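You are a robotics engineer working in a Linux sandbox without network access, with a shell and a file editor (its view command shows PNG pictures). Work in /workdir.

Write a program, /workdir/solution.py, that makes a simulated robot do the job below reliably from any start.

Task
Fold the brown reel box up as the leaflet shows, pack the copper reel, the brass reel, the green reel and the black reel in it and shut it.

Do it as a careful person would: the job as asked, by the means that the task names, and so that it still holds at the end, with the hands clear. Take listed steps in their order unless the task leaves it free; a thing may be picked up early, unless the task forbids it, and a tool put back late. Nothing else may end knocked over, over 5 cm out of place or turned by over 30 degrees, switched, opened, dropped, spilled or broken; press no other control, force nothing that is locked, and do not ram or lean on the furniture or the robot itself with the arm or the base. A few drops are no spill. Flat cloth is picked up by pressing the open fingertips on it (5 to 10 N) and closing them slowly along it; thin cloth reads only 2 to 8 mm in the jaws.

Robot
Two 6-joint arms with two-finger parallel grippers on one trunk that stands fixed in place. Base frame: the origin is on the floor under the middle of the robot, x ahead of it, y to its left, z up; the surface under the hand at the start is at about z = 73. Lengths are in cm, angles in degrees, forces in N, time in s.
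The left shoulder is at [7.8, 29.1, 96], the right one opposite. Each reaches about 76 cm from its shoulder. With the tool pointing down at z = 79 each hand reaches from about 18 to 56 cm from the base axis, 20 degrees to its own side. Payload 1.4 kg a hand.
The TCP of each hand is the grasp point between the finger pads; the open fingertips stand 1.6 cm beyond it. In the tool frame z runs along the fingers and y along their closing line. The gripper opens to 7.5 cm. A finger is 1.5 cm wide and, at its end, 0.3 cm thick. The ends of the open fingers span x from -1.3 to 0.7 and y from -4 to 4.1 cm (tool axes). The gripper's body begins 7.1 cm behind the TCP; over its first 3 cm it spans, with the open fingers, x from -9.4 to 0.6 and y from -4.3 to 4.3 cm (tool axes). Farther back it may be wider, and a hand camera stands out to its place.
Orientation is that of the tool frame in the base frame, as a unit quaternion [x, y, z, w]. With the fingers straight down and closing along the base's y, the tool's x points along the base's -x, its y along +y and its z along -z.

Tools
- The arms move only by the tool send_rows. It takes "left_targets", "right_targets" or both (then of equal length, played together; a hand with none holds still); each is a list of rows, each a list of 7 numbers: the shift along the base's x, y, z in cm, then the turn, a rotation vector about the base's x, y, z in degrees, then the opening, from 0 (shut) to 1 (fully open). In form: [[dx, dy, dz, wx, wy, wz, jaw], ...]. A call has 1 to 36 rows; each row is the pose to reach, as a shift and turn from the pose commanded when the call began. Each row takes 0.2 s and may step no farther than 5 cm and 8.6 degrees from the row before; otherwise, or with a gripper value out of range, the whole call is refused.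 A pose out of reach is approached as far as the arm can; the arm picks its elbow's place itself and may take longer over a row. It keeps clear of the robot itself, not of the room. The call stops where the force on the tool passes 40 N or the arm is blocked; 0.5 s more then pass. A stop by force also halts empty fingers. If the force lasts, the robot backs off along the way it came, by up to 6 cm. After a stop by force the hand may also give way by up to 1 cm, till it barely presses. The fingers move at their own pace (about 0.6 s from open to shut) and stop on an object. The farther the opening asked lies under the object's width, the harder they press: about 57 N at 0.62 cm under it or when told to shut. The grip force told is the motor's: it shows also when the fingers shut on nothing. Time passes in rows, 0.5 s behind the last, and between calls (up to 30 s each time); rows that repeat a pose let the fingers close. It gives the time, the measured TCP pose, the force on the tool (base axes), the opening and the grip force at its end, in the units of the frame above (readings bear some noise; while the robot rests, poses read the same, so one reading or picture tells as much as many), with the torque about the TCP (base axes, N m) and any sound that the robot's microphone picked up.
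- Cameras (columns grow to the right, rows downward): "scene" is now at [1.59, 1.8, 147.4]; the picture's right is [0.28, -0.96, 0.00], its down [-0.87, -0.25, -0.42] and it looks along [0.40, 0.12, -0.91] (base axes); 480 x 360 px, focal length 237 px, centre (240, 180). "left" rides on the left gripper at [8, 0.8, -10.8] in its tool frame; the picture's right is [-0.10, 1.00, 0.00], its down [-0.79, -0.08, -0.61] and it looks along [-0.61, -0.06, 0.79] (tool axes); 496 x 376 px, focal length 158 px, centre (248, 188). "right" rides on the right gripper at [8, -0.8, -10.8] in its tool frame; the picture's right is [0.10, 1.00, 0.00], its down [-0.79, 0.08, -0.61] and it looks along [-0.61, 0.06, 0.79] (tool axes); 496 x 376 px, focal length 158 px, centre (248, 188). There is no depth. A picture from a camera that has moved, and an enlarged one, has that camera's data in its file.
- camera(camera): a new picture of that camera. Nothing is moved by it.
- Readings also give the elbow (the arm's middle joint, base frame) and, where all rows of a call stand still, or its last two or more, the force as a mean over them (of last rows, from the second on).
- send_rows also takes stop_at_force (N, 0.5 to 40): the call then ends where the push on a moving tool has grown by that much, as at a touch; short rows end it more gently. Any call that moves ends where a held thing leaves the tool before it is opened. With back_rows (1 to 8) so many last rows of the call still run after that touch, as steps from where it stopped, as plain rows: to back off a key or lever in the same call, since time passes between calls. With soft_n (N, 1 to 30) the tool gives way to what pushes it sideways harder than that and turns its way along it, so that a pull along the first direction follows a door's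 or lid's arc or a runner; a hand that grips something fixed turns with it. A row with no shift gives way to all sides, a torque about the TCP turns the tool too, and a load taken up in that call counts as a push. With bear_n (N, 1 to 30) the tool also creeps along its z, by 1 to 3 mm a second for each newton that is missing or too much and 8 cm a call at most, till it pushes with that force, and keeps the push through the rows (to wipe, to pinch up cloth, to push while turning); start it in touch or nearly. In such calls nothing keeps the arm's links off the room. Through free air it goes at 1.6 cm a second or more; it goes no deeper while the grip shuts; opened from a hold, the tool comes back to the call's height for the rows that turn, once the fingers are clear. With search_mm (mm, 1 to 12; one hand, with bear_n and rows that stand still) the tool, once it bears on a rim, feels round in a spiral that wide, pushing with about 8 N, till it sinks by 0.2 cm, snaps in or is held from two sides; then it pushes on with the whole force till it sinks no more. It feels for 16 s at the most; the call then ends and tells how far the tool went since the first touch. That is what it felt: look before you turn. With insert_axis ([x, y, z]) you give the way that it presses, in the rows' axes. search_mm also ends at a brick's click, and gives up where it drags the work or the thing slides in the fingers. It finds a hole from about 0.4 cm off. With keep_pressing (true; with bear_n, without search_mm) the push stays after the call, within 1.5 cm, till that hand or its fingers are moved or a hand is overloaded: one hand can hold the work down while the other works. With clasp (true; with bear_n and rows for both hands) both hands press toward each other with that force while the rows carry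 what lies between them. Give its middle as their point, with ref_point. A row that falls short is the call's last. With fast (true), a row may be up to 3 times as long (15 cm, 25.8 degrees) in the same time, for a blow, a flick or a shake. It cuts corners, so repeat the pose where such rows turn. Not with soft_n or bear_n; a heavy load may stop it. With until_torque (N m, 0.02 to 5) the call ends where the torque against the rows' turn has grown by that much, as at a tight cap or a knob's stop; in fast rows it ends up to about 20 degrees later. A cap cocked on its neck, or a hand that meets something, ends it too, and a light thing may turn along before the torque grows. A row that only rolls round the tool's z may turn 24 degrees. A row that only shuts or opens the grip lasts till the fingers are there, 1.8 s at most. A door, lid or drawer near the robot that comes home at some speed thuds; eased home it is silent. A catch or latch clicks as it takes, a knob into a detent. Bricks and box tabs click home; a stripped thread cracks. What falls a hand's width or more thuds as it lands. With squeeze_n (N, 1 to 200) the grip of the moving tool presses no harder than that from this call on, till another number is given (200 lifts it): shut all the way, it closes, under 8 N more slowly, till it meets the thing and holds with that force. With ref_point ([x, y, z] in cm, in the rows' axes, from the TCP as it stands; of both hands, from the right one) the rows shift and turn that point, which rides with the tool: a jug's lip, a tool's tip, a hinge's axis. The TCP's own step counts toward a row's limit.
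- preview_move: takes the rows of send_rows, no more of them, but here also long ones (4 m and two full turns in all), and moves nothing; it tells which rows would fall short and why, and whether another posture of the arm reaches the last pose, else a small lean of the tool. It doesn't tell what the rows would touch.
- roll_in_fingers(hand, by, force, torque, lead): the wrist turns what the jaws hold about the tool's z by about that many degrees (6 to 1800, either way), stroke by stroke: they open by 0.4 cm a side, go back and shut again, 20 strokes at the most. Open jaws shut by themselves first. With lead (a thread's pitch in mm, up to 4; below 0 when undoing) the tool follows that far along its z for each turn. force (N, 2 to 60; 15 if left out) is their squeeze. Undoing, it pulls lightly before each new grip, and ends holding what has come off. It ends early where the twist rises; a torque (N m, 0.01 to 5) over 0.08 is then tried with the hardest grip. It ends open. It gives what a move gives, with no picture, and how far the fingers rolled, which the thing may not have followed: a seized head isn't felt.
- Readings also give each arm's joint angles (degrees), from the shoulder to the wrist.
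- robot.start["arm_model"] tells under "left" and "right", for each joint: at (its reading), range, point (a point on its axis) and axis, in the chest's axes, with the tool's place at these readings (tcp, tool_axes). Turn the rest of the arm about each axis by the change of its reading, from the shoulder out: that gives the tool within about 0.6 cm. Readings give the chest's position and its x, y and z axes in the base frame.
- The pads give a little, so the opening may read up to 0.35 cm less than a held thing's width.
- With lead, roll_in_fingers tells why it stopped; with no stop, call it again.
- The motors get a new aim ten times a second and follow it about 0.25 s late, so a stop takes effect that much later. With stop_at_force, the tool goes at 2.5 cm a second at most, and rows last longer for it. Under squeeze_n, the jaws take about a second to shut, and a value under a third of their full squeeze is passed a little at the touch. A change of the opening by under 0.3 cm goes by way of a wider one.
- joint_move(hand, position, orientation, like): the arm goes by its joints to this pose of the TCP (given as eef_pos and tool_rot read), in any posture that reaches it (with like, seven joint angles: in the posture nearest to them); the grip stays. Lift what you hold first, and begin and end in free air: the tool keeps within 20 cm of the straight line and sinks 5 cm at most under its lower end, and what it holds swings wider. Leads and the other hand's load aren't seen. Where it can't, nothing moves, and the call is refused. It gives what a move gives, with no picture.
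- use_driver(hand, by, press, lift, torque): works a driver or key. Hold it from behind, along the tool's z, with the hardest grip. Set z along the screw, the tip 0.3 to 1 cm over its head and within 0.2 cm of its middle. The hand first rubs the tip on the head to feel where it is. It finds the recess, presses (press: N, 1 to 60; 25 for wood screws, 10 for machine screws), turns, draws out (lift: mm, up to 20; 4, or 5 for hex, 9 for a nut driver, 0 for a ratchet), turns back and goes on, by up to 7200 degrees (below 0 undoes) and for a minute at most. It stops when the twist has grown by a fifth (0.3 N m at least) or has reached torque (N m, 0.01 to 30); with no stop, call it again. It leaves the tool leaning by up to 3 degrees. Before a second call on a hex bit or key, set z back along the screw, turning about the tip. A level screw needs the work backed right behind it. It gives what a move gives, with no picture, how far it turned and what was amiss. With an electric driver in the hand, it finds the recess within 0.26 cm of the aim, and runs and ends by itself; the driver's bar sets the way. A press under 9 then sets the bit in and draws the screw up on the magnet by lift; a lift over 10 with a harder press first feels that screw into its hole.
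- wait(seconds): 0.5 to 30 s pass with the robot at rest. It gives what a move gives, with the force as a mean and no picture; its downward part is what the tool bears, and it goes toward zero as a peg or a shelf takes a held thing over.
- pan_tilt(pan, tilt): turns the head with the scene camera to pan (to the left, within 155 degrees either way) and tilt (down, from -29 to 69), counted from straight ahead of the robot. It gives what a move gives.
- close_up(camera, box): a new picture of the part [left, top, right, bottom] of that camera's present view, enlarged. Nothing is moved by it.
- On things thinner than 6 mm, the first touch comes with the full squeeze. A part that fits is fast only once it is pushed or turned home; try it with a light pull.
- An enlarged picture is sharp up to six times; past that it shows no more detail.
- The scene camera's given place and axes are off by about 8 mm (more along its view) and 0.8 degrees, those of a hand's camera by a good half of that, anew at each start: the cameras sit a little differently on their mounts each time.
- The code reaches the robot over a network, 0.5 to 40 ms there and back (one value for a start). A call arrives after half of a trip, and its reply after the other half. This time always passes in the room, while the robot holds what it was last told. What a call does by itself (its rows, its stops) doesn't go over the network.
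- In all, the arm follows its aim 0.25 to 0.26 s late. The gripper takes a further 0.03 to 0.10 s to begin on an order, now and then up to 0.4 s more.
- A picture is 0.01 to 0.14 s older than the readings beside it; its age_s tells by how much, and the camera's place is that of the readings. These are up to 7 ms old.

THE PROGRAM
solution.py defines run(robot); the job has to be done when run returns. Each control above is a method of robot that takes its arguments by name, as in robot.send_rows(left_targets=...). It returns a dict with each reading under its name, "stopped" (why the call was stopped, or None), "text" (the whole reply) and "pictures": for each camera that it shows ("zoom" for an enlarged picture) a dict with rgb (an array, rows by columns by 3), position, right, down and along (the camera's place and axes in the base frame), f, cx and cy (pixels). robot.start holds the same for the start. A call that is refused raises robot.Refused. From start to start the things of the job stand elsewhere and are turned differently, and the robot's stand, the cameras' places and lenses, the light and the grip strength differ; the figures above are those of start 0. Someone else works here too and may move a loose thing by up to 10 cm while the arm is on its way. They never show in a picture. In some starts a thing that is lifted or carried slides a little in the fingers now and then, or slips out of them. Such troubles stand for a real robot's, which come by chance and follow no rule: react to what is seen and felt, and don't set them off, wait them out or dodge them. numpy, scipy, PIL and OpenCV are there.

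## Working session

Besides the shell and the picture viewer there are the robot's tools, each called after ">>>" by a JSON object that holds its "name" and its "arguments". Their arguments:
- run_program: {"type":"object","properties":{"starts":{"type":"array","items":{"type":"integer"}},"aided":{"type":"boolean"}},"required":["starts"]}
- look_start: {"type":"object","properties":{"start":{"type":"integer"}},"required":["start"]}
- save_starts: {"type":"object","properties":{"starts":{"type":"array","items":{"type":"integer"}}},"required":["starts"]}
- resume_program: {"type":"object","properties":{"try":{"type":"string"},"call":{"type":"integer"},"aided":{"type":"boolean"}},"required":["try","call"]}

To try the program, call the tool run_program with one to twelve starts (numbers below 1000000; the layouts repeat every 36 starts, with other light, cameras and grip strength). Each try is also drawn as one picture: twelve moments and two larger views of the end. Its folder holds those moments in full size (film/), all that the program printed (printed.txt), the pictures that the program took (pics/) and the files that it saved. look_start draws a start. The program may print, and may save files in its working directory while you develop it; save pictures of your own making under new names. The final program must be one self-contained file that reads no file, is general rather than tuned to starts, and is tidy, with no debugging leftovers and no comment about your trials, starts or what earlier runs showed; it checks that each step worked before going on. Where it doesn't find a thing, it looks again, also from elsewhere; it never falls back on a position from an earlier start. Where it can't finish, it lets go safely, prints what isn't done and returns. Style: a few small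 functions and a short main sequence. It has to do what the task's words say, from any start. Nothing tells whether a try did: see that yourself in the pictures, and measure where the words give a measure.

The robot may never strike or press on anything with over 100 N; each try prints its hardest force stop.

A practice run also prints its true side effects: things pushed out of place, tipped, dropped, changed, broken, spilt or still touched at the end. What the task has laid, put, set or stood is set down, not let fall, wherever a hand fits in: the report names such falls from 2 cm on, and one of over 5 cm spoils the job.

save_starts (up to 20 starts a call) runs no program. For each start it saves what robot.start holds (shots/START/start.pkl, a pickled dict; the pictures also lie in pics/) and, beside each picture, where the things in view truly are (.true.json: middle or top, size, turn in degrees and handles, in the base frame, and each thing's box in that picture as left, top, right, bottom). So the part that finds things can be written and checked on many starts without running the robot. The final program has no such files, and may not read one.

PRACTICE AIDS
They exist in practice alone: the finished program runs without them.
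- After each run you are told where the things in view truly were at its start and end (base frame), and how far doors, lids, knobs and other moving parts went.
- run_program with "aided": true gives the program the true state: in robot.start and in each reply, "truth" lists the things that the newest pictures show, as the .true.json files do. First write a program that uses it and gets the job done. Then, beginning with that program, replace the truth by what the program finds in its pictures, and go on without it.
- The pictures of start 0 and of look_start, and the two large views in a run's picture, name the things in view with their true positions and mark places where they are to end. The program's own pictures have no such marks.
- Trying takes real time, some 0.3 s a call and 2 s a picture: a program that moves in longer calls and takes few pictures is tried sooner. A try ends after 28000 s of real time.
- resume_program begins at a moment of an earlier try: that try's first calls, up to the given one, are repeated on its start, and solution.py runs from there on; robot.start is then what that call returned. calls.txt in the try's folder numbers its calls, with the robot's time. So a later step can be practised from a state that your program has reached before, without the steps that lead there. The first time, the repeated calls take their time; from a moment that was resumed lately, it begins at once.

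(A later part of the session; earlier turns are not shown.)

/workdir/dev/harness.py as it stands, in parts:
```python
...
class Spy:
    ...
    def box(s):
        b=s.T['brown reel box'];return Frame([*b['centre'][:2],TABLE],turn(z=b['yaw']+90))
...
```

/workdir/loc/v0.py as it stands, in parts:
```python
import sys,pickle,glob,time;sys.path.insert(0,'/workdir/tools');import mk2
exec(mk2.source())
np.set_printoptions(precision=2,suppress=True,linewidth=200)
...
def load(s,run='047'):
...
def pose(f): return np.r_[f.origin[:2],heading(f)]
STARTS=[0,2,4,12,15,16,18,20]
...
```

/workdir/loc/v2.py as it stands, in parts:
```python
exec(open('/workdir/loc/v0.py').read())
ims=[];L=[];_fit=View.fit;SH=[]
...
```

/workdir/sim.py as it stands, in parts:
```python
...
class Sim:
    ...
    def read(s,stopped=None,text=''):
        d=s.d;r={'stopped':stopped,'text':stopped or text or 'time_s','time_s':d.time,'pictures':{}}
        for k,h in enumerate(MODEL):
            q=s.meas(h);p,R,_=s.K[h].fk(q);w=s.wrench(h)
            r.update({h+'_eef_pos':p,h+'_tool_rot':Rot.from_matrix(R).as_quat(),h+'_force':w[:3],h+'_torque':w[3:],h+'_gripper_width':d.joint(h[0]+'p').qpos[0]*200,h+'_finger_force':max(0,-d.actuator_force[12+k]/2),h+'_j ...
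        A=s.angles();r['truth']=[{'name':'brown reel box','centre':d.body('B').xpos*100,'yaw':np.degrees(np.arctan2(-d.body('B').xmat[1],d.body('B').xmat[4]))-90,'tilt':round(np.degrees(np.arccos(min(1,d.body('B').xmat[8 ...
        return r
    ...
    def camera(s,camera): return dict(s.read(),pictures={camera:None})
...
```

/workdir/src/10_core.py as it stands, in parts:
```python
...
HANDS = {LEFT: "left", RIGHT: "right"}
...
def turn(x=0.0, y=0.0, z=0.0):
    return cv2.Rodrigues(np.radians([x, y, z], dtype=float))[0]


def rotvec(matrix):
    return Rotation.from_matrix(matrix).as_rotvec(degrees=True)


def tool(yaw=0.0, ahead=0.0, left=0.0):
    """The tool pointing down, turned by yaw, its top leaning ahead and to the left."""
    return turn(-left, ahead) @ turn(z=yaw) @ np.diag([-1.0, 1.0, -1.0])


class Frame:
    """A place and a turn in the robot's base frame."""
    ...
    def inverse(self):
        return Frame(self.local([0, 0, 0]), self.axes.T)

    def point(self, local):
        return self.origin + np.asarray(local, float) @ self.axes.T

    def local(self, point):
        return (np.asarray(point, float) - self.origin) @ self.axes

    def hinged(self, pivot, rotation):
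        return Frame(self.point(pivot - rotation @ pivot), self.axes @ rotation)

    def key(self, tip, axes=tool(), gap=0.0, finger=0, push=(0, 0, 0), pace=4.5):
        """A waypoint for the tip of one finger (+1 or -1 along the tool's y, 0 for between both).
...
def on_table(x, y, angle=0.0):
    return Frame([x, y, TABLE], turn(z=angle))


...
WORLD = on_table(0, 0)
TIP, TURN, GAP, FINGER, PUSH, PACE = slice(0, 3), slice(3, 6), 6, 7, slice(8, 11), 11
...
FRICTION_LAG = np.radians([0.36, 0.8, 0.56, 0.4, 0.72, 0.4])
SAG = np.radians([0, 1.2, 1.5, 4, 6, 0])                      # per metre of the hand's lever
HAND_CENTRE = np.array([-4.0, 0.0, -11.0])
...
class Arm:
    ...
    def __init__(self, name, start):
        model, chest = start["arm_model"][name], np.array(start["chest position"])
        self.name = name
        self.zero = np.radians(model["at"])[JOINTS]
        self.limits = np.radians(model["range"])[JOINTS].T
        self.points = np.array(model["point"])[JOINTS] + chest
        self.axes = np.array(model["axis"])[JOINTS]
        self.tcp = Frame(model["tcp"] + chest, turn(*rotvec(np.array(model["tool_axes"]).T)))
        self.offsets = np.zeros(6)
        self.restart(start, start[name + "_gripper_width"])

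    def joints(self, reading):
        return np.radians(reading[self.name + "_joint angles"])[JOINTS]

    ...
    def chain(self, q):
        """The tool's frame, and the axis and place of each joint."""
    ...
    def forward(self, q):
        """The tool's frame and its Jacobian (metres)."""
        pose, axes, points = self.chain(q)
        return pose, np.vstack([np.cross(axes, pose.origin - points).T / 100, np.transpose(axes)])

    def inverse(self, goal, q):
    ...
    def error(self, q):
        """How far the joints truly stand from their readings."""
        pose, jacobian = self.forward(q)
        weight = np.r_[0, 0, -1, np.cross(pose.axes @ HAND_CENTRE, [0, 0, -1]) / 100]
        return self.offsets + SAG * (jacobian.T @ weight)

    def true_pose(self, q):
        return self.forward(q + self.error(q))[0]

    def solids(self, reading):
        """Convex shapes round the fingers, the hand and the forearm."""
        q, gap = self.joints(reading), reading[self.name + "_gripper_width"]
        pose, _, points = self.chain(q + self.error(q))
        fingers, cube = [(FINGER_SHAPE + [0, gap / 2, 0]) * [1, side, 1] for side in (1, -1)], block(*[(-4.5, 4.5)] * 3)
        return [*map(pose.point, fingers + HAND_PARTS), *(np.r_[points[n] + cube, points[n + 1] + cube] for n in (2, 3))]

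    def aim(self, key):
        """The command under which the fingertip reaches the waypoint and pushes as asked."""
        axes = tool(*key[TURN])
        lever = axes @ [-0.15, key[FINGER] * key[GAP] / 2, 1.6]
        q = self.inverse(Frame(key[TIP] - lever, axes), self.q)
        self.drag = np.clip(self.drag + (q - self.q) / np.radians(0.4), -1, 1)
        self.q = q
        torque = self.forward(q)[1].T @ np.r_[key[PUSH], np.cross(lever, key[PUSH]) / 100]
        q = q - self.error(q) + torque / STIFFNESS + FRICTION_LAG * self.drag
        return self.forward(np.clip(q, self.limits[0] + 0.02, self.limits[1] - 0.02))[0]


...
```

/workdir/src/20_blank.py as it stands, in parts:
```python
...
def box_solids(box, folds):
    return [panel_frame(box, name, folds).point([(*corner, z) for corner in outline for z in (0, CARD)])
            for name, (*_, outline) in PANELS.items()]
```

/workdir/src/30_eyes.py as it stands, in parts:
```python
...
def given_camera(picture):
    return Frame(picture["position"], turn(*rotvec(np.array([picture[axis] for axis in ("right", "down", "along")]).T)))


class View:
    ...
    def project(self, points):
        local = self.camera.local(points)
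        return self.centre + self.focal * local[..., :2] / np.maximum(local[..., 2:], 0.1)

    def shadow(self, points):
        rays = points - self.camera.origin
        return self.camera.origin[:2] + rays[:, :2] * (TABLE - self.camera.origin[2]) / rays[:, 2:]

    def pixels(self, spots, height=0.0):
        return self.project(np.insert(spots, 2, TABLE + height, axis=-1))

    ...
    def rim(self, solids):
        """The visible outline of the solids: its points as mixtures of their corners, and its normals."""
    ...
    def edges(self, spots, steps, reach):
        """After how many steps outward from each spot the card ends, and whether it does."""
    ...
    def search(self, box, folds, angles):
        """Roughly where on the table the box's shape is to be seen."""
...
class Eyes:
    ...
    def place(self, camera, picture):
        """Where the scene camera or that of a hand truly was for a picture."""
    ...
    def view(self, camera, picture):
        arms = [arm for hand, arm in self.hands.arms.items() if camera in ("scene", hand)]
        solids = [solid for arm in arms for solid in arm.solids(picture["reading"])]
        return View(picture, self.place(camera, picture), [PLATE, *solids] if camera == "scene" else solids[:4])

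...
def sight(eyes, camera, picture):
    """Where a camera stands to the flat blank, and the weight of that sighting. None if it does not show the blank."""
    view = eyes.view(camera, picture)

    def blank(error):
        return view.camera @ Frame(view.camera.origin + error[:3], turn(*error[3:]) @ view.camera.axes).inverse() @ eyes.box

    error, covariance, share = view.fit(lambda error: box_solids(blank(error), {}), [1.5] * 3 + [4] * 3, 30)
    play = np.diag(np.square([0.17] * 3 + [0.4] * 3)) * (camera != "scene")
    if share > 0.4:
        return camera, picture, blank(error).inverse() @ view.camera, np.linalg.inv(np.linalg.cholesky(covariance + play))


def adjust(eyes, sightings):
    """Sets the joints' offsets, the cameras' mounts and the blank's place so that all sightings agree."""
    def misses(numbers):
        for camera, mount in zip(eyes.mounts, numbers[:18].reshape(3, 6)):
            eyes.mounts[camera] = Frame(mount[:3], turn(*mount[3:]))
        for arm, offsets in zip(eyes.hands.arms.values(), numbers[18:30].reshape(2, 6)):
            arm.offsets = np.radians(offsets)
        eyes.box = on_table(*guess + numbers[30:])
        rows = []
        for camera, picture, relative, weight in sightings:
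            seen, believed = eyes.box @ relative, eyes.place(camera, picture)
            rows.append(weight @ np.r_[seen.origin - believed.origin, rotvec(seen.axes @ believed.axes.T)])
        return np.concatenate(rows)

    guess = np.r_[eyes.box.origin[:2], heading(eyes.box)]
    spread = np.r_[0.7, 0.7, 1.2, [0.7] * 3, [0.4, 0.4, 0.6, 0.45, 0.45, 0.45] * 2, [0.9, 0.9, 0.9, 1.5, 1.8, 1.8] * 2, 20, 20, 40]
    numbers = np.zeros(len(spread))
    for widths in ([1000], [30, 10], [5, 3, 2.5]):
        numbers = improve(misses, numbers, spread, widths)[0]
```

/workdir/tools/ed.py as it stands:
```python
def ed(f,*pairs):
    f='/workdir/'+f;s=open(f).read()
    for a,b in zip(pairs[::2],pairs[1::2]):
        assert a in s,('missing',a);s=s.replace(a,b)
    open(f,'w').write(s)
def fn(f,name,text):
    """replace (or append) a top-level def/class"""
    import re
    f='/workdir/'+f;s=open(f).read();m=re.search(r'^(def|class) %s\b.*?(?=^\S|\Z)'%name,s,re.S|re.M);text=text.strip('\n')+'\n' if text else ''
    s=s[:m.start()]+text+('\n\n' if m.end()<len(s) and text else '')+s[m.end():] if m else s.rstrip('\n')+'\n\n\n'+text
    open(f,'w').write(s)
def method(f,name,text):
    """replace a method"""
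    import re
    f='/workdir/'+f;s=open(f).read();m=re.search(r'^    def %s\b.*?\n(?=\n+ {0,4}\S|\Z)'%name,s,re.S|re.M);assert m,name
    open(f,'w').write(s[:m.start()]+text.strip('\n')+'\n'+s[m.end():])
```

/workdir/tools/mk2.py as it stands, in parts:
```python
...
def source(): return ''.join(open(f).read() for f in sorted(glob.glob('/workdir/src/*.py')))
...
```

View /workdir/pics/m.png

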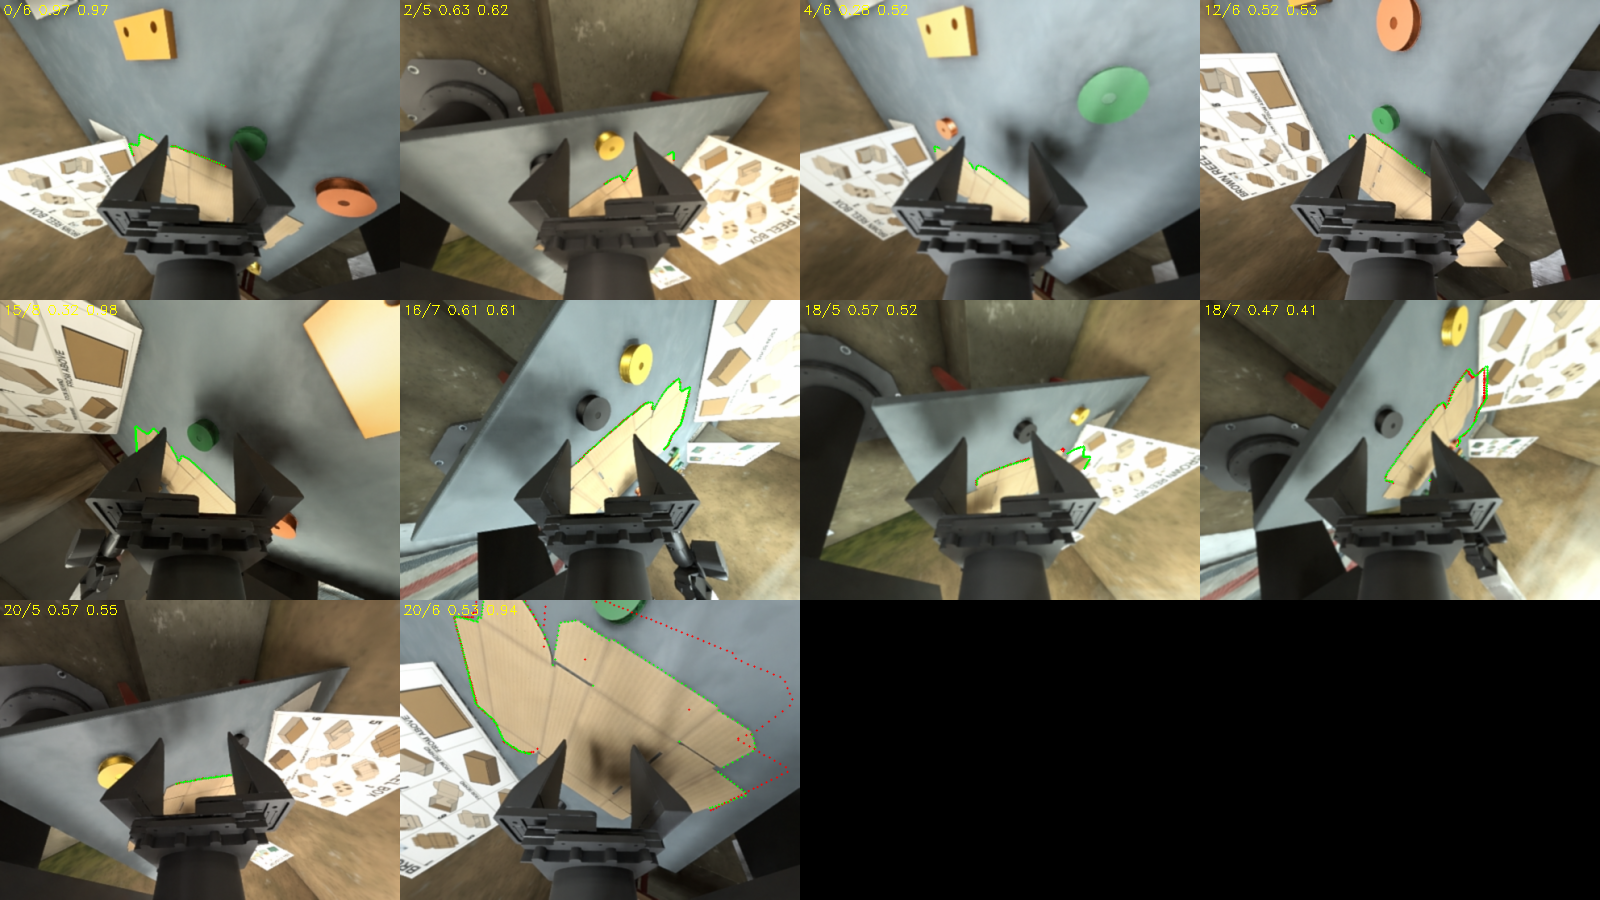

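```bash
cd /workdir && cat loc/design.py && cat > loc/v3.py <<'E'
exec(open('/workdir/loc/v0.py').read().replace('exec(mk2.source())','exec(mk2.source().replace("share > 0.4","share > 0.75"))'))
ims=[]
for s in STARTS:
    D,H,E=load(s)
    E.box=E.view('scene',D['survey']).search(E.box,{},range(0,360,8))
    shots=[('scene',D['near'])]+D['shots']
    for it in range(2): S=[sight(E,c,r) for c,r in shots];adjust(E,[x for x in S if x])
    res=np.array([np.r_[a.origin-b.origin,rotvec(a.axes@b.axes.T)] for c,r,rel,w in filter(None,S) for a,b in[(E.box@rel,E.place(c,r))]])
    print(s,''.join('x' if x else '.' for x in S),'err',pose(E.box)-pose(D['box']),'res',res.std(0),'scene',E.mounts['scene'].origin,rotvec(E.mounts['scene'].axes))
    for h in HANDS:
        P=[p for c,p in D['shots'] if c==h];m=np.mean([p['rgb'] for p in P],0);v=E.view(h,P[0]);A=H.arms[h];T=A.true_pose(A.joints(P[0]['reading']))
        print('    ',np.degrees(A.offsets),E.mounts[h].origin,rotvec(E.mounts[h].axes))
        im=cv2.resize(np.clip(m[160:220,180:320]*1.6,0,255).astype(np.uint8),None,fx=3,fy=3,interpolation=cv2.INTER_CUBIC)
        for y in(-3.8,3.8):
            for x in(.5,): cv2.circle(im,tuple(((v.project(T.point([x,y,1.6]))-[180,160])*3).astype(int).tolist()),2,(255,0,0),-1)
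        ims.append(im)
cv2.imwrite('/workdir/pics/m.png',np.vstack([np.hstack(ims[i:i+4]) for i in range(0,len(ims),4)])[...,::-1])
E
python3 loc/v3.py
```

```text
import sys;sys.path.insert(0,'/workdir');from mc import *
g=program(True);globals().update({k:v for k,v in g.items() if k[0]!='_'})
st=pickle.load(open('/workdir/shots/0/start.pkl','rb'));A=Arm('left',st);q0=A.inverse(Frame([30,20,88],tool()),A.q)
def Jof(tip,yaw,ah,le,at):
    ax=tool(yaw,ah,le);goal=Frame(WORLD.point(tip)-ax@[0,0,1.6],ax);q=A.inverse(goal,q0);p,J=A.forward(q)
    ok=np.linalg.norm(p.origin-goal.origin)<.05 and (q>A.limits[0]+.1).all() and (q<A.limits[1]-.1).all() and q[2]>.6
    J=J*np.r_[[100*np.pi/180]*3,1,1,1][:,None];J[:3]+=np.cross(np.radians(J[3:].T),ax@at).T;return J,ax,ok,p.point([8,0,-11])
work=[Jof(*w,[0,0,1.6])[0] for w in[((32,11,0),0,0,3),((32,8,0),0,0,-20),((32,15,0),0,-5,12),((30,3,0),0,0,25),((27,2,2),-90,0,28),((39,6,3),-150,0,0),((50,8,4),-90,-10,42),((36,3,4),-82,0,48),((36,-4,9),0,0,30),((40,25,1),0,-25,0)]]
def post(P):
    I=np.diag(1/np.r_[.9,.9,.9,1.5,1.8,1.8,.4,.4,.5,.45,.45,.45]**2)
    for p in P:
        J,ax,ok,c=Jof(p[:3],*p[3:],[8,0,-11]);d=ax@[-.61,0,.79];hit=c+d*(73-c[2])/d[2]
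        if not ok or c[0]<21 or c[1]<6 or c[2]<84 or c[0]>52 or d[2]>-.55 or not(24<hit[0]<56 and -14<hit[1]<12): return None
        H=np.c_[J,np.kron(np.eye(2),ax)]/np.r_[.17,.17,.17,.4,.4,.4][:,None];I+=H.T@H
    C=np.linalg.inv(I)[:6,:6];return np.sqrt(np.mean([np.diag(J@C@J.T) for J in work],0))
def rows(P): K=[parked(1)]+[WORLD.key(p[:3],tool(*p[3:])) for p in P]+[parked(1)];return sum(rows_between(a,b)+3 for a,b in zip(K,K[1:]))
if __name__=='__main__':
  r=np.random.default_rng(0);print('none',post([]));lo,hi=[27,10,6,-150,-30,-5],[48,18,12,40,15,45]
  for n in(3,4,5):
    P=[]
    while len(P)<n:
        p=r.uniform(lo,hi).round()
        if post([p]) is not None: P.append(p)
    P=np.array(sorted(P,key=lambda p:p[3]));cost=lambda P:(lambda s:9 if s is None else np.linalg.norm(s*[1,1,1,.1,.1,.1])+rows(P)*.0008)(post(P));c=cost(P)
    for i in range(700):
        Q=P.copy();k=r.integers(n);Q[k]=np.clip(Q[k]+r.normal(0,1,6)*[4,2,2,25,10,10]*(r.random(6)<.5),lo,hi).round();d=cost(Q)
        if d<c: P,c=Q,d
    print(n,P.astype(int).tolist(),post(P),rows(P))
0 xxxxxxxxxxx err [-0.64 -0.07  0.14] res [0.13 0.08 0.11 0.19 0.18 0.24] scene [ 0.27 -0.11  1.31] [ 0.68 -0.04 -0.59]
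     [-0.15 -0.66 -0.01  1.13 -0.53 -0.48] [0.49 0.15 1.15] [-0.13 -0.06 -0.17]
     [ 0.55 -0.69  0.27  0.25  1.9   2.55] [-0.06 -0.34  0.13] [-0.24 -0.21  0.07]
2 xxxxx.xxxxx err [-1.53  0.11  0.43] res [0.08 0.15 0.08 0.26 0.18 0.35] scene [ 0.75  0.68 -1.31] [-0.25 -0.44 -0.29]
     [-1.62 -0.57  0.28  3.15 -2.1   2.44] [-0.13 -0.19  0.15] [-0.26  0.23  0.03]
     [-0.27 -0.81  0.92  2.   -0.64 -1.44] [ 0.05 -0.2   0.05] [ 0.29  0.14 -0.02]
4 xxxxxx.xxxx err [ 1.07 -0.5  -0.49] res [0.07 0.12 0.07 0.15 0.18 0.26] scene [ 0.52 -0.46  0.76] [0.26 0.4  0.56]
     [ 0.93 -1.17  0.18 -3.63  0.77  0.11] [-0.24  0.04  0.13] [-0.26 -0.02  0.06]
     [-0.5  -0.43 -0.59 -0.79  1.85  2.02] [ 0.32 -0.36  0.01] [ 0.21 -0.19 -0.09]
12 xxxxxx.xxxx err [0.25 0.08 1.36] res [0.14 0.11 0.13 0.43 0.27 0.25] scene [-0.4   0.61  1.37] [-0.39 -0.3  -0.7 ]
     [-0.25 -0.21 -0.88  1.1   0.84  0.16] [-0.39 -0.07  0.46] [-0.08 -0.16 -0.  ]
     [ 1.96 -0.63 -0.38 -1.96  3.41 -1.04] [ 0.1  -0.25  0.2 ] [ 0.01 -0.15 -0.23]
15 xxxxxx.xxxx err [-1.78  0.12 -0.56] res [0.06 0.1  0.04 0.23 0.16 0.22] scene [0.1  0.28 0.66] [0.19 0.06 0.08]
     [ 0.57 -0.71  0.44  2.47  0.93 -2.09] [-0.27 -0.09  0.28] [ 0.39 -0.18  0.12]
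     [-0.15 -0.37  0.19  3.61 -0.69 -0.48] [-0.15  0.46  0.77] [0.18 0.11 0.09]
16 x.xxx.x.x.x err [0.49 0.87 1.03] res [0.07 0.09 0.1  0.08 0.12 0.12] scene [0.2  0.11 1.52] [ 0.18  0.7  -0.65]
     [-0.43 -0.38 -0.32  0.95  1.85  0.94] [-0.02  0.33 -0.25] [0.06 0.11 0.02]
     [ 0.44 -0.95  0.19 -2.73 -1.23  1.16] [ 0.16 -0.31  0.07] [-0.32  0.08  0.1 ]
18 x.xxxxxxxxx err [-0.45 -1.18 -2.1 ] res [0.14 0.09 0.11 0.24 0.24 0.3 ] scene [-0.33 -0.6   1.59] [0.86 0.71 1.74]
     [ 1.31 -1.27  0.49 -3.35 -0.88  2.76] [ 0.1   0.09 -0.04] [-0.16  0.35  0.02]
     [-1.35 -0.12 -0.33  2.24  1.09 -0.03] [-0.12  0.14  0.43] [0.18 0.08 0.1 ]
20 xxxxx.xxxxx err [-1.84 -0.5  -2.8 ] res [0.13 0.1  0.09 0.15 0.23 0.25] scene [-1.24  2.05  0.6 ] [0.07 0.69 1.32]
     [ 1.73 -1.2   0.55 -1.46 -0.24 -2.1 ] [ 0.46 -0.06 -0.12] [-0.12  0.46  0.36]
     [-2.79  0.42 -0.44  5.77 -1.6   0.73] [ 0.07 -0.86  0.15] [0.06 0.2  0.2 ]
```

View /workdir/pics/m.png

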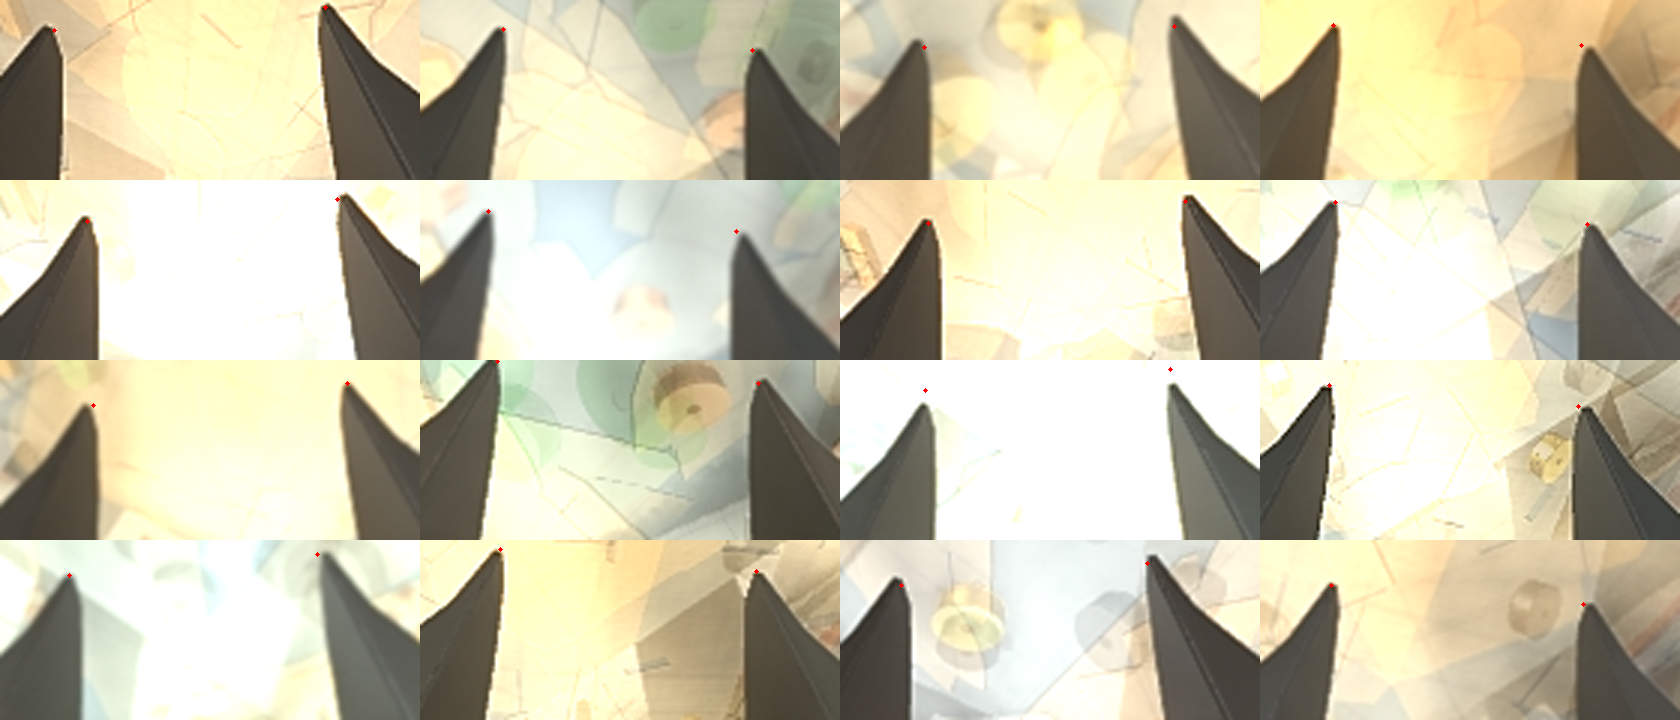

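```bash
cd /workdir && cat > loc/v4.py <<'E'
exec(open('/workdir/loc/v0.py').read().replace('exec(mk2.source())','exec(mk2.source().replace("share > 0.4","share > 0.75"))'))
import os
if not os.path.exists('/tmp/S.pkl'):
  R={}
  for s in STARTS:
    D,H,E=load(s);E.box=D['box'];shots=[('scene',D['near'])]+D['shots']
    for it in range(2): S=[sight(E,c,r) for c,r in shots];adjust(E,[x for x in S if x])
    for c,p,rel,w in filter(None,S):
        a,b=D['box']@rel,given_camera(p);e=np.r_[a.origin-b.origin,rotvec(a.axes@b.axes.T)]
        if c=='scene': print(s,'scene',e,'chest',D['start']['chest position'],np.array(D['start']['chest axes']).ravel());continue
        A=H.arms[c];q=A.joints(p['reading']);_,ax,pt=A.chain(q);ax=np.array(ax);J=np.c_[np.radians(np.cross(ax,b.origin-pt)),ax].T
        A.offsets=A.offsets*0;sag=np.degrees(A.error(q));M=np.kron(np.eye(2),b.axes)
        B=np.c_[np.r_[np.eye(3),np.zeros((3,3))],np.c_[np.radians(np.cross(np.eye(3),b.origin-pt[0])),np.eye(3)].T]
        R.setdefault((s,c),[]).append(dict(e=e,w=w,J=J,sag=sag,M=M,B=B,q=q))
  pickle.dump(R,open('/tmp/S.pkl','wb'))
R=pickle.load(open('/tmp/S.pkl','rb'))
def ll(p,show=False):
    tot=0
    for k,L in R.items():
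        X=np.vstack([d['w']@np.c_[d['J'],d['M'],d['B'],(d['J']*d['sag']).sum(1)] for d in L]);y=np.concatenate([d['w']@(d['e']-d['J']@(d['sag']*np.r_[0,p[13:17],0])) for d in L])
        sp=np.exp(p[[0,1,1,2,3,4,5,5,6,7,7,7,8,8,8,9,9,9,10]]);Jd=__import__('scipy.linalg').linalg.block_diag(*[d['w']@d['J'] for d in L])
        C=(X*sp**2)@X.T+np.eye(len(y))*np.exp(2*p[11])+Jd@Jd.T*np.exp(2*p[12]);a=np.linalg.solve(C,y);tot+=y@a+np.linalg.slogdet(C)[1]
        if show: print(k,len(L),(sp**2*(X.T@a)).round(1))
    return tot/2
from scipy.optimize import minimize
p=minimize(ll,np.r_[np.zeros(13),1,1,1,1]);print('j1 j23 j4 j5 j6 mxy mz mr bt br sagvar noise play',np.exp(p.x[:13]),p.x[13:],p.fun);ll(p.x,1)
E
rm -f /tmp/S.pkl; python3 loc/v4.py
```

```text
0 scene [ 1.25 -0.16 -1.17 -0.19 -0.71  0.42] chest [-0.0, 0.0, 96.02] [1. 0. 0. 0. 1. 0. 0. 0. 1.]
2 scene [ 0.42 -0.65  0.88  0.32  0.22  0.04] chest [-0.02, 0.01, 95.99] [ 1. -0.  0.  0.  1.  0.  0.  0.  1.]
4 scene [-0.22 -0.36 -0.49 -0.12 -0.25 -0.19] chest [0.01, -0.01, 95.99] [ 1. -0.  0.  0.  1.  0.  0.  0.  1.]
12 scene [-0.38  1.33 -1.53 -0.03  0.36 -0.6 ] chest [-0.0, 0.0, 96.01] [1. 0. 0. 0. 1. 0. 0. 0. 1.]
15 scene [ 1.79 -0.48 -0.77 -0.   -0.25  0.46] chest [0.0, 0.02, 95.98] [ 1. -0.  0.  0.  1.  0.  0.  0.  1.]
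16 scene [ 0.11 -0.31 -1.44 -0.93 -0.19 -0.74] chest [-0.0, -0.02, 96.0] [ 1. -0.  0.  0.  1.  0.  0.  0.  1.]
18 scene [ 1.17 -0.01 -1.2   0.07 -0.86  0.2 ] chest [-0.0, -0.01, 96.0] [ 1. -0.  0.  0.  1.  0.  0.  0.  1.]
20 scene [-0.59  0.09 -1.52 -0.14 -0.15  1.29] chest [0.01, 0.01, 96.02] [ 1. -0.  0.  0.  1.  0.  0.  0.  1.]
j1 j23 j4 j5 j6 mxy mz mr bt br sagvar noise play [0.   0.   3.04 1.57 1.74 0.32 0.5  0.24 0.88 0.39 0.   0.46 0.  ] [0.31 1.29 1.84 0.32] 312.78441722707305
(0, 1) 5 [ 0.  -0.  -0.   0.7 -1.1 -0.1  0.5  0.1  1.3 -0.1 -0.1 -0.1  0.7  0.3  0.2  0.5 -0.4 -0.1  0. ]
(0, -1) 5 [ 0.  -0.  -0.  -0.1  1.8  2.8 -0.1 -0.4  0.2 -0.3 -0.1 -0.   0.4  0.   0.3 -0.2 -0.1  0.5  0. ]
(2, 1) 4 [-0.  -0.  -0.   3.1 -2.3  3.2 -0.1 -0.2  0.4 -0.2  0.2  0.1  1.9  0.7  0.2  0.2 -0.3  0.5 -0. ]
(2, -1) 5 [-0.   0.   0.   2.2 -1.3 -0.9 -0.  -0.1  0.1  0.4  0.1  0.1  1.2 -0.4 -0.1 -0.6 -0.5 -0.2 -0. ]
(4, 1) 5 [ 0.   0.   0.  -4.3  0.4  0.3 -0.3 -0.   0.3 -0.2  0.   0.  -1.3  0.4  0.4  0.2 -0.4 -0.6 -0. ]
(4, -1) 4 [-0.  -0.   0.  -1.7  1.5  2.1  0.3 -0.5  0.1  0.2 -0.2 -0.1 -0.6  0.2  0.5 -0.3 -0.1 -0.1  0. ]
(12, 1) 5 [ 0.   0.  -0.   0.8  0.3 -0.4 -0.4 -0.1  0.4 -0.1 -0.   0.   0.6  0.3  0.1  0.4 -0.6 -0.4 -0. ]
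(12, -1) 4 [ 0.  -0.  -0.  -3.   3.5 -1.4  0.1 -0.4  0.4  0.  -0.2 -0.2 -1.3  1.   0.8 -0.1  0.2  0.2  0. ]
(15, 1) 5 [ 0.  -0.   0.   2.2  0.5 -2.  -0.3 -0.2  0.4  0.4 -0.1  0.   1.4 -0.1  0.4  0.4 -0.  -0.1  0. ]
(15, -1) 4 [ 0.   0.  -0.   3.8 -0.9 -0.7 -0.2  0.4  0.9  0.2  0.1  0.1  2.1 -0.3  0.2 -0.2 -0.1  0.1 -0. ]
(16, -1) 5 [-0.   0.   0.  -3.6 -1.3  1.5  0.2 -0.5  0.3 -0.3  0.1  0.1 -1.1 -0.5  0.7 -0.2  0.1 -0.2 -0. ]
(16, 1) 1 [ 0.  -0.  -0.   1.2  2.1  0.2 -0.1  0.1  0.   0.   0.   0.   0.4 -0.3  0.5  0.1 -0.1 -0.1 -0. ]
(18, -1) 5 [ 0.  -0.   0.   2.2  0.8 -0.2 -0.2  0.1  0.4  0.2  0.   0.   1.2 -0.  -0.1 -0.2 -0.3  0.4  0. ]
(18, 1) 4 [-0.  -0.  -0.  -4.4 -1.2  3.4  0.2 -0.1  0.2 -0.1  0.2  0.1 -1.5  0.1  0.7  0.4 -0.   0.4 -0. ]
(20, 1) 4 [-0.  -0.  -0.  -2.3 -0.6 -1.4  0.5 -0.1  0.1 -0.1  0.5  0.3 -0.6 -0.3  0.5  0.5 -0.2  0.4 -0. ]
(20, -1) 5 [-0.   0.   0.   6.  -1.6  0.6  0.1 -0.9  0.3  0.   0.1  0.1  2.8 -0.8  0.   0.   0.  -0.2  0. ]
```

```bash
cd /workdir && cat > loc/v5.py <<'E'
exec(open('/workdir/loc/v0.py').read())
from scipy.optimize import minimize
from scipy.linalg import block_diag
R=pickle.load(open('/tmp/S.pkl','rb'));D,H,E=load(0)
def Jref(h,x,y,z,yaw,ah):
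    A=H.arms[h];q=A.inverse(Frame([x,y*h,z],tool(yaw*h,ah)),A.joints(D['start']));return np.radians(A.forward(q)[1][:3]*100)
def ll(p,show=False):
    tot=0;Jr={h:Jref(h,35+p[17]*10,20+p[18]*10,80,p[19]*20,p[20]*10)*(1+.1*p[21]) for h in HANDS}
    for k,L in R.items():
        X=np.vstack([d['w']@np.c_[d['J']-d['B'][:,:3]@Jr[k[1]],d['M'],d['B'],(d['J']*d['sag']).sum(1)] for d in L]);y=np.concatenate([d['w']@(d['e']-d['J']@(d['sag']*np.r_[0,p[13:17],0])-d['B'][:,:3]@(p[22:25]*[1,k[1],1])-d['M'][:,:3]@p[25:28]) for d in L])
        sp=np.exp(p[[0,1,1,2,3,4,5,5,6,7,7,7,8,8,8,9,9,9,10]]);Jd=block_diag(*[d['w']@d['J'] for d in L])
        C=(X*sp**2)@X.T+np.eye(len(y))*np.exp(2*p[11])+Jd@Jd.T*np.exp(2*p[12]);a=np.linalg.solve(C,y);tot+=y@a+np.linalg.slogdet(C)[1]
        if show and k[0]<5: print(k,len(L),(sp**2*(X.T@a)).round(1))
    return tot/2+(p[17:22]**2).sum()/2
p=minimize(ll,np.r_[np.zeros(13),1,1,1,1,np.zeros(11)],method='L-BFGS-B',options=dict(eps=1e-3,maxiter=60));print('j1 j23 j4 j5 j6 mxy mz mr bt br sagvar noise play',np.exp(p.x[:13]),'\nsag',p.x[13:17],'ref',p.x[17:22],'base',p.x[22:25],'mount',p.x[25:],p.fun);ll(p.x,1)
E
time python3 loc/v5.py
```

```text
j1 j23 j4 j5 j6 mxy mz mr bt br sagvar noise play [0.38 0.02 3.05 1.52 1.72 0.28 0.33 0.24 0.1  0.21 0.03 0.49 0.  ] 
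sag [0.07 1.52 1.81 0.46] ref [ 0.71  1.09 -0.45  0.03  0.32] base [0.36 0.12 0.39] mount [ 0.02 -0.22  0.39] 225.5165228002102
(0, 1) 5 [-0.1 -0.  -0.   0.7 -0.8 -0.3  0.5  0.3  0.9 -0.1 -0.  -0.1  0.  -0.  -0.   0.3 -0.2 -0.1 -0. ]
(0, -1) 5 [ 0.3 -0.  -0.  -0.1  1.9  2.7 -0.1 -0.2 -0.1 -0.3 -0.1 -0.   0.1  0.  -0.  -0.1 -0.   0.1 -0. ]
(2, 1) 4 [-0.6 -0.   0.   3.2 -2.1  3.1 -0.1  0.   0.  -0.2  0.2  0.1  0.1 -0.   0.   0.  -0.2  0.1 -0. ]
(2, -1) 5 [-0.  -0.   0.   2.  -1.1 -0.9  0.  -0.  -0.2  0.3  0.1  0.  -0.  -0.  -0.1 -0.5 -0.1 -0.2  0. ]
(4, 1) 5 [ 0.5 -0.   0.  -4.4  0.6  0.2 -0.3  0.1  0.  -0.3  0.   0.1  0.1  0.1 -0.1  0.2 -0.2  0.1 -0. ]
(4, -1) 4 [ 0.1  0.   0.  -1.8  1.7  2.2  0.3 -0.3 -0.3  0.2 -0.2 -0.1 -0.1 -0.   0.  -0.2  0.  -0.   0. ]
real	0m12.601s
user	0m18.162s
sys	0m0.106s
```

```bash
cd /workdir && cat > loc/v6.py <<'E'
import os;os.environ['OMP_NUM_THREADS']='1'
exec(open('/workdir/loc/v0.py').read())
from scipy.optimize import minimize
R=pickle.load(open('/tmp/S.pkl','rb'));D,H,E=load(0)
def Jref(h):
    A=H.arms[h];q=A.inverse(Frame([42,29*h,80],tool()),A.joints(D['start']));return np.radians(A.forward(q)[1][:3]*100)
def rot(ax,pt,c): ax=np.atleast_2d(ax);return np.c_[np.radians(np.cross(ax,c-pt)),ax].T
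DATA=[]
for (s,h),L in R.items():
    A=H.arms[h];G={};y=[];F={}
    for d in L:
        P,ax,pt=A.chain(d['q']);ax=np.array(ax);c=P.point([8,.8*h,-10.8]);J=d['J'];Jc=J-d['B'][:,:3]@Jref(h);Jt=rot(ax,P.origin,c);g={}
        links=[];l=Frame([0,0,0])
        for a,p,an in zip(A.axes,A.points,np.degrees(d['q']-A.zero)): l=l.hinged(p,turn(*a*an));links.append(l.axes)
        for i in range(6): g[f'j{i+1}']=J[:,[i]];g[f'c{i+1}']=Jc[:,[i]];g[f't{i+1}']=Jt[:,[i]]
        for i in range(5): g[f'len{i+1}']=np.r_[links[i],np.zeros((3,3))]
        g.update(rb=rot(np.eye(3),P.origin,c),rt=rot(P.axes.T,P.origin,c),bt=d['B'][:,:3],br=d['B'][:,3:],mxy=d['M'][:,:2],mz=d['M'][:,[2]],mr=d['M'][:,3:])
        for k,v in g.items(): G.setdefault(k,[]).append(d['w']@v)
        for k,v in dict(sag=(J*d['sag'])[:,1:5],tsag=(Jt*d['sag'])[:,3:5],base=d['B'][:,:3]*[1,h,1],mount=d['M'][:,1:3],jm=J*[h,1,1,1,h,h]).items(): F.setdefault(k,[]).append(d['w']@v)
        y.append(d['w']@d['e'])
    DATA.append(({k:np.vstack(v) for k,v in G.items()},{k:np.vstack(v) for k,v in F.items()},np.concatenate(y)))
def model(rand,fix):
    rand,fix=rand.split(),fix.split();K=[np.array([G[k]@G[k].T for k in rand]+[np.eye(len(y))]) for G,F,y in DATA];X=[np.hstack([F[k] for k in fix]) for G,F,y in DATA]
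    def ll(p,out=0):
        Ci=[np.linalg.inv(np.tensordot(p**2,k,1)) for k in K];N=sum(x.T@c@x for x,c in zip(X,Ci));b=np.linalg.solve(N,sum(x.T@c@d[2] for x,c,d in zip(X,Ci,DATA)));t=0;g=0
        if out: return b,np.sqrt(np.diag(np.linalg.inv(N)))
        for x,c,d,k in zip(X,Ci,DATA,K): r=d[2]-x@b;a=c@r;t+=r@a-np.linalg.slogdet(c)[1];g=g+p*np.einsum('kij,ij->k',k,c-np.outer(a,a))
        return t/2,g
    p=minimize(ll,np.full(len(rand)+1,.5),jac=True);print('%.1f'%p.fun,' '.join(f'{k}={abs(v):.2f}' for k,v in zip(rand+['noise'],p.x) if abs(v)>.02),'\n     ',fix,*ll(p.x,1))
if __name__=='__main__':
    ALL=' '.join(DATA[0][0])
    for f in('sag','sag base','sag base mount','sag tsag base mount jm'): model(ALL,f)
E
time python3 loc/v6.py
```

```text
242.5 j1=0.16 c1=0.25 j3=0.15 c3=0.73 c4=3.04 c5=1.56 c6=1.69 t6=0.46 len5=0.12 rb=0.41 rt=0.09 mxy=0.29 mz=0.43 mr=0.22 noise=0.46 
      ['sag'] [-0.52  0.04  1.54  0.23] [0.14 0.22 0.14 0.27]
225.6 j1=0.19 c1=0.28 j3=0.13 j4=0.23 c4=3.14 c5=1.55 c6=1.58 t6=0.88 len5=0.05 rb=0.40 rt=0.16 mxy=0.30 mz=0.48 mr=0.18 noise=0.46 
      ['sag', 'base'] [0.22 1.73 1.75 0.47 0.47 0.12 0.4 ] [0.18 0.35 0.15 0.3  0.08 0.04 0.06]
215.3 j1=0.18 c1=0.26 j3=0.13 j4=0.27 c4=3.15 j5=0.09 c5=1.54 c6=1.60 t6=0.96 rb=0.40 rt=0.17 mxy=0.27 mz=0.32 mr=0.17 noise=0.46 
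      ['sag', 'base', 'mount'] [ 0.28  1.72  1.84  0.57  0.47  0.14  0.45 -0.22  0.39] [0.18 0.35 0.15 0.3  0.08 0.04 0.06 0.07 0.09]
206.2 j1=0.17 c1=0.18 j3=0.11 j4=0.29 c4=3.16 c5=1.52 c6=1.60 t6=0.98 rb=0.44 rt=0.18 mxy=0.27 mz=0.33 mr=0.16 noise=0.44 
      ['sag', 'tsag', 'base', 'mount', 'jm'] [ 0.74  0.83  3.16  5.33 -1.3  -4.89  0.68  0.04  0.7  -0.41  0.6  -0.13 -0.72  0.93 -0.1  -0.38 -0.03] [0.66 0.99 0.52 1.46 0.6  1.48 0.35 0.06 0.18 0.1  0.12 0.1  0.45 0.47 0.81 0.21 0.46]
real	0m1.362s
user	0m0.931s
sys	0m0.182s
```

```bash
cd /workdir && PYTHONPATH=tools python3 - <<'E'
from ed import *
ed('src/10_core.py','SAG = np.radians([0, 1.2, 1.5, 4, 6, 0])  ','SAG = np.radians([0, 0.4, 2.4, 7, 4, 0])  ',
'''        self.offsets = np.zeros(6)
''','''        self.home = self.inverse(Frame([42, self.points[0, 1], 80], tool()), self.joints(start))
        self.calibrate(np.zeros(6), np.zeros(3))
''','''    def true_pose(self, q):
        return self.forward(q + self.error(q))[0]
''','''    def calibrate(self, offsets, shift):
        """Sets the joints' offsets; in front of the shoulder the tool lies only by the shift from its reading."""
        self.offsets = np.radians(offsets)
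        self.shift = shift + self.chain(self.home)[0].origin - self.chain(self.home + self.error(self.home))[0].origin

    def true_pose(self, q):
        return Frame(self.shift) @ self.chain(q + self.error(q))[0]
''','''        pose, _, points = self.chain(q + self.error(q))
''','''        pose, points = self.true_pose(q), self.chain(q)[2] + self.shift
''','Frame(key[TIP] - lever, axes)','Frame(key[TIP] - lever - self.shift, axes)')
ed('src/30_eyes.py','''        for arm, offsets in zip(eyes.hands.arms.values(), numbers[18:30].reshape(2, 6)):
            arm.offsets = np.radians(offsets)
        eyes.box = on_table(*guess + numbers[30:])''','''        for arm, errors in zip(eyes.hands.arms.values(), numbers[18:36].reshape(2, 9)):
            arm.calibrate(errors[:6], errors[6:])
        eyes.box = on_table(*guess + numbers[36:])''',
'[0.4, 0.4, 0.6, 0.45, 0.45, 0.45] * 2, [0.9, 0.9, 0.9, 1.5, 1.8, 1.8] * 2','[0.3, 0.3, 0.5, 0.25, 0.25, 0.25] * 2, [0.4, 0.2, 0.4, 3, 1.6, 1.8, 0.15, 0.15, 0.15] * 2',
'[0.17] * 3 + [0.4] * 3','[0.1] * 3 + [0.25] * 3','share > 0.4','share > 0.75','0.7, 0.7, 1.2, [0.7] * 3','0.5, 0.5, 1.2, [0.5] * 3')
E
cat > loc/v7.py <<'E'
exec(open('/workdir/loc/v0.py').read())
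OUT=[]
for s in STARTS:
    D,H,E=load(s)
    E.box=E.view('scene',D['survey']).search(E.box,{},range(0,360,8))
    shots=[('scene',D['near'])]+D['shots']
    for it in range(2): S=[sight(E,c,r) for c,r in shots];adjust(E,[x for x in S if x])
    res=np.array([np.r_[a.origin-b.origin,rotvec(a.axes@b.axes.T)] for c,r,rel,w in filter(None,S) for a,b in[(E.box@rel,E.place(c,r))]])
    print(s,''.join('x' if x else '.' for x in S),'err',pose(E.box)-pose(D['box']),'res',res.std(0),'mounts',*[E.mounts[c].origin for c in E.mounts])
    for c,p,rel,w in filter(None,S):
        v=E.view(c,p);b=v.camera@rel.inverse();so=box_solids(b,{});mix,n=v.rim(so);sp=mix@v.shadow(np.vstack(so));sc=np.linalg.norm(v.pixels(sp+.1*n)-v.pixels(sp),axis=1)*10
        e,f=v.edges(sp,n/sc[:,None],4);OUT.append((s,c,b.local(mix@np.vstack(so))[f],e[f],sc[f]))
    if s==0:
        old={};exec(''.join(open(f).read() for f in sorted(glob.glob('/tmp/src_046/10*.py'))),old);O={-1:np.radians([.11,.07,-.79,.38,2.38,2.38]),1:np.radians([-.88,-.05,-.86,1.11,-.38,-1.])}
        for h in HANDS:
            A=H.arms[h];B=old['Arm'](HANDS[h],D['start']);B.offsets=O[h];l=[]
            for (x,y,z),yaw,ah,le in[((32,11,0),0,0,3),((32,8,0),0,0,-20),((30,3,0),0,0,25),((27,2,2),-90,0,28),((39,6,3),-150,0,0),((50,8,4),-90,-10,42),((45,9,3),0,0,54)]:
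                q=A.inverse(Frame(WORLD.point([x,y*h,z+1.6]),tool(yaw*h,ah,le*h)),A.home);l.append(E.box.local(A.true_pose(q).point([0,0,1.6]))-D['box'].local(B.true_pose(q).point([0,0,1.6])))
            print(*l)
pickle.dump(OUT,open('/tmp/O.pkl','wb'))
for nm,sel in(('scene',lambda c:c=='scene'),('hand',lambda c:c!='scene')):
    P,e,sc=[np.concatenate([o[i] for o in OUT if sel(o[1])]) for i in(2,3,4)];u,v=P[:,0],abs(P[:,1])
    print(nm,{k:'%.2f'%np.median((e/sc)[m&(sc>5)]) for k,m in dict(side=(v>14.2),ear=(abs(v-14)<.01),earend=(abs(u)>12.24)&(abs(u)<12.26),front=u<-17.29,inner=(u<-13)&(u>-17),wing=(abs(v-12.97)<.01),wback=(u>13)&(u<17),wfront=(u>22)&(u<23.4),flapside=(u>24.5)&(u<28),flap=u>28.4).items()})
E
python3 loc/v7.py
```

```text
0 xxxxxxxxxxx err [-0.14 -0.01 -0.2 ] res [0.14 0.08 0.12 0.2  0.13 0.23] mounts [ 0.06 -0.5   1.52] [0.52 0.11 1.18] [-0.09 -0.39  0.19]
[ 0.04 -0.13  0.15] [ 0.15 -0.12  0.14] [-0.11 -0.06  0.19] [-0.16  0.14  0.08] [ 0.02 -0.1   0.09] [-0.08 -0.41  0.1 ] [ 0.06 -0.42  0.29]
[-0.04  0.21  0.24] [0.05 0.22 0.2 ] [-0.14  0.11  0.31] [-0.15 -0.06  0.18] [-0.04  0.14  0.16] [-0.18  0.33  0.25] [-0.05  0.36  0.43]
2 xxxxx.xxxxx err [-0.28  0.13  0.13] res [0.08 0.12 0.07 0.32 0.13 0.33] mounts [ 0.48 -0.32 -0.69] [-0.1  -0.19  0.15] [ 0.05 -0.2   0.07]
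4 xxxxxxxxxxx err [-0.09 -0.01  0.32] res [0.08 0.11 0.11 0.24 0.14 0.25] mounts [0.52 0.3  0.29] [-0.25 -0.05  0.2 ] [ 0.31 -0.47 -0.02]
12 xxxxxx.xxxx err [ 0.13 -0.19  0.45] res [0.12 0.11 0.16 0.33 0.17 0.22] mounts [-0.63  0.73  1.29] [-0.43 -0.11  0.39] [ 0.08 -0.34  0.2 ]
15 xxxxxx.xxxx err [-0.26 -0.06 -0.26] res [0.09 0.11 0.07 0.24 0.13 0.22] mounts [ 0.27 -0.72  1.25] [-0.32 -0.13  0.31] [-0.14  0.42  0.76]
16 x.xxx.x.x.x err [-0.1   0.21  0.18] res [0.05 0.06 0.07 0.1  0.1  0.11] mounts [0.28 0.53 1.27] [-0.08 -0.08 -0.62] [ 0.17 -0.42  0.24]
18 x.xxx.xxxxx err [-0.1   0.09 -0.23] res [0.13 0.08 0.09 0.12 0.24 0.29] mounts [-0.21 -0.52  1.55] [ 0.12 -0.01  0.13] [-0.1   0.14  0.4 ]
20 xxxxx.xxxxx err [-0.14  0.18 -0.36] res [0.17 0.09 0.06 0.14 0.14 0.25] mounts [-0.5   1.07  1.07] [ 0.45 -0.06 -0.03] [ 0.05 -0.79  0.08]
scene {'side': '-0.04', 'ear': '0.02', 'earend': '-0.01', 'front': '-0.03', 'inner': '0.05', 'wing': '0.02', 'wback': '0.05', 'wfront': '0.00', 'flapside': '0.06', 'flap': '-0.02'}
hand {'side': '-0.03', 'ear': '0.03', 'earend': '0.00', 'front': '-0.01', 'inner': '0.03', 'wing': '-0.01', 'wback': '0.02', 'wfront': '0.01', 'flapside': '0.03', 'flap': '-0.01'}
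```

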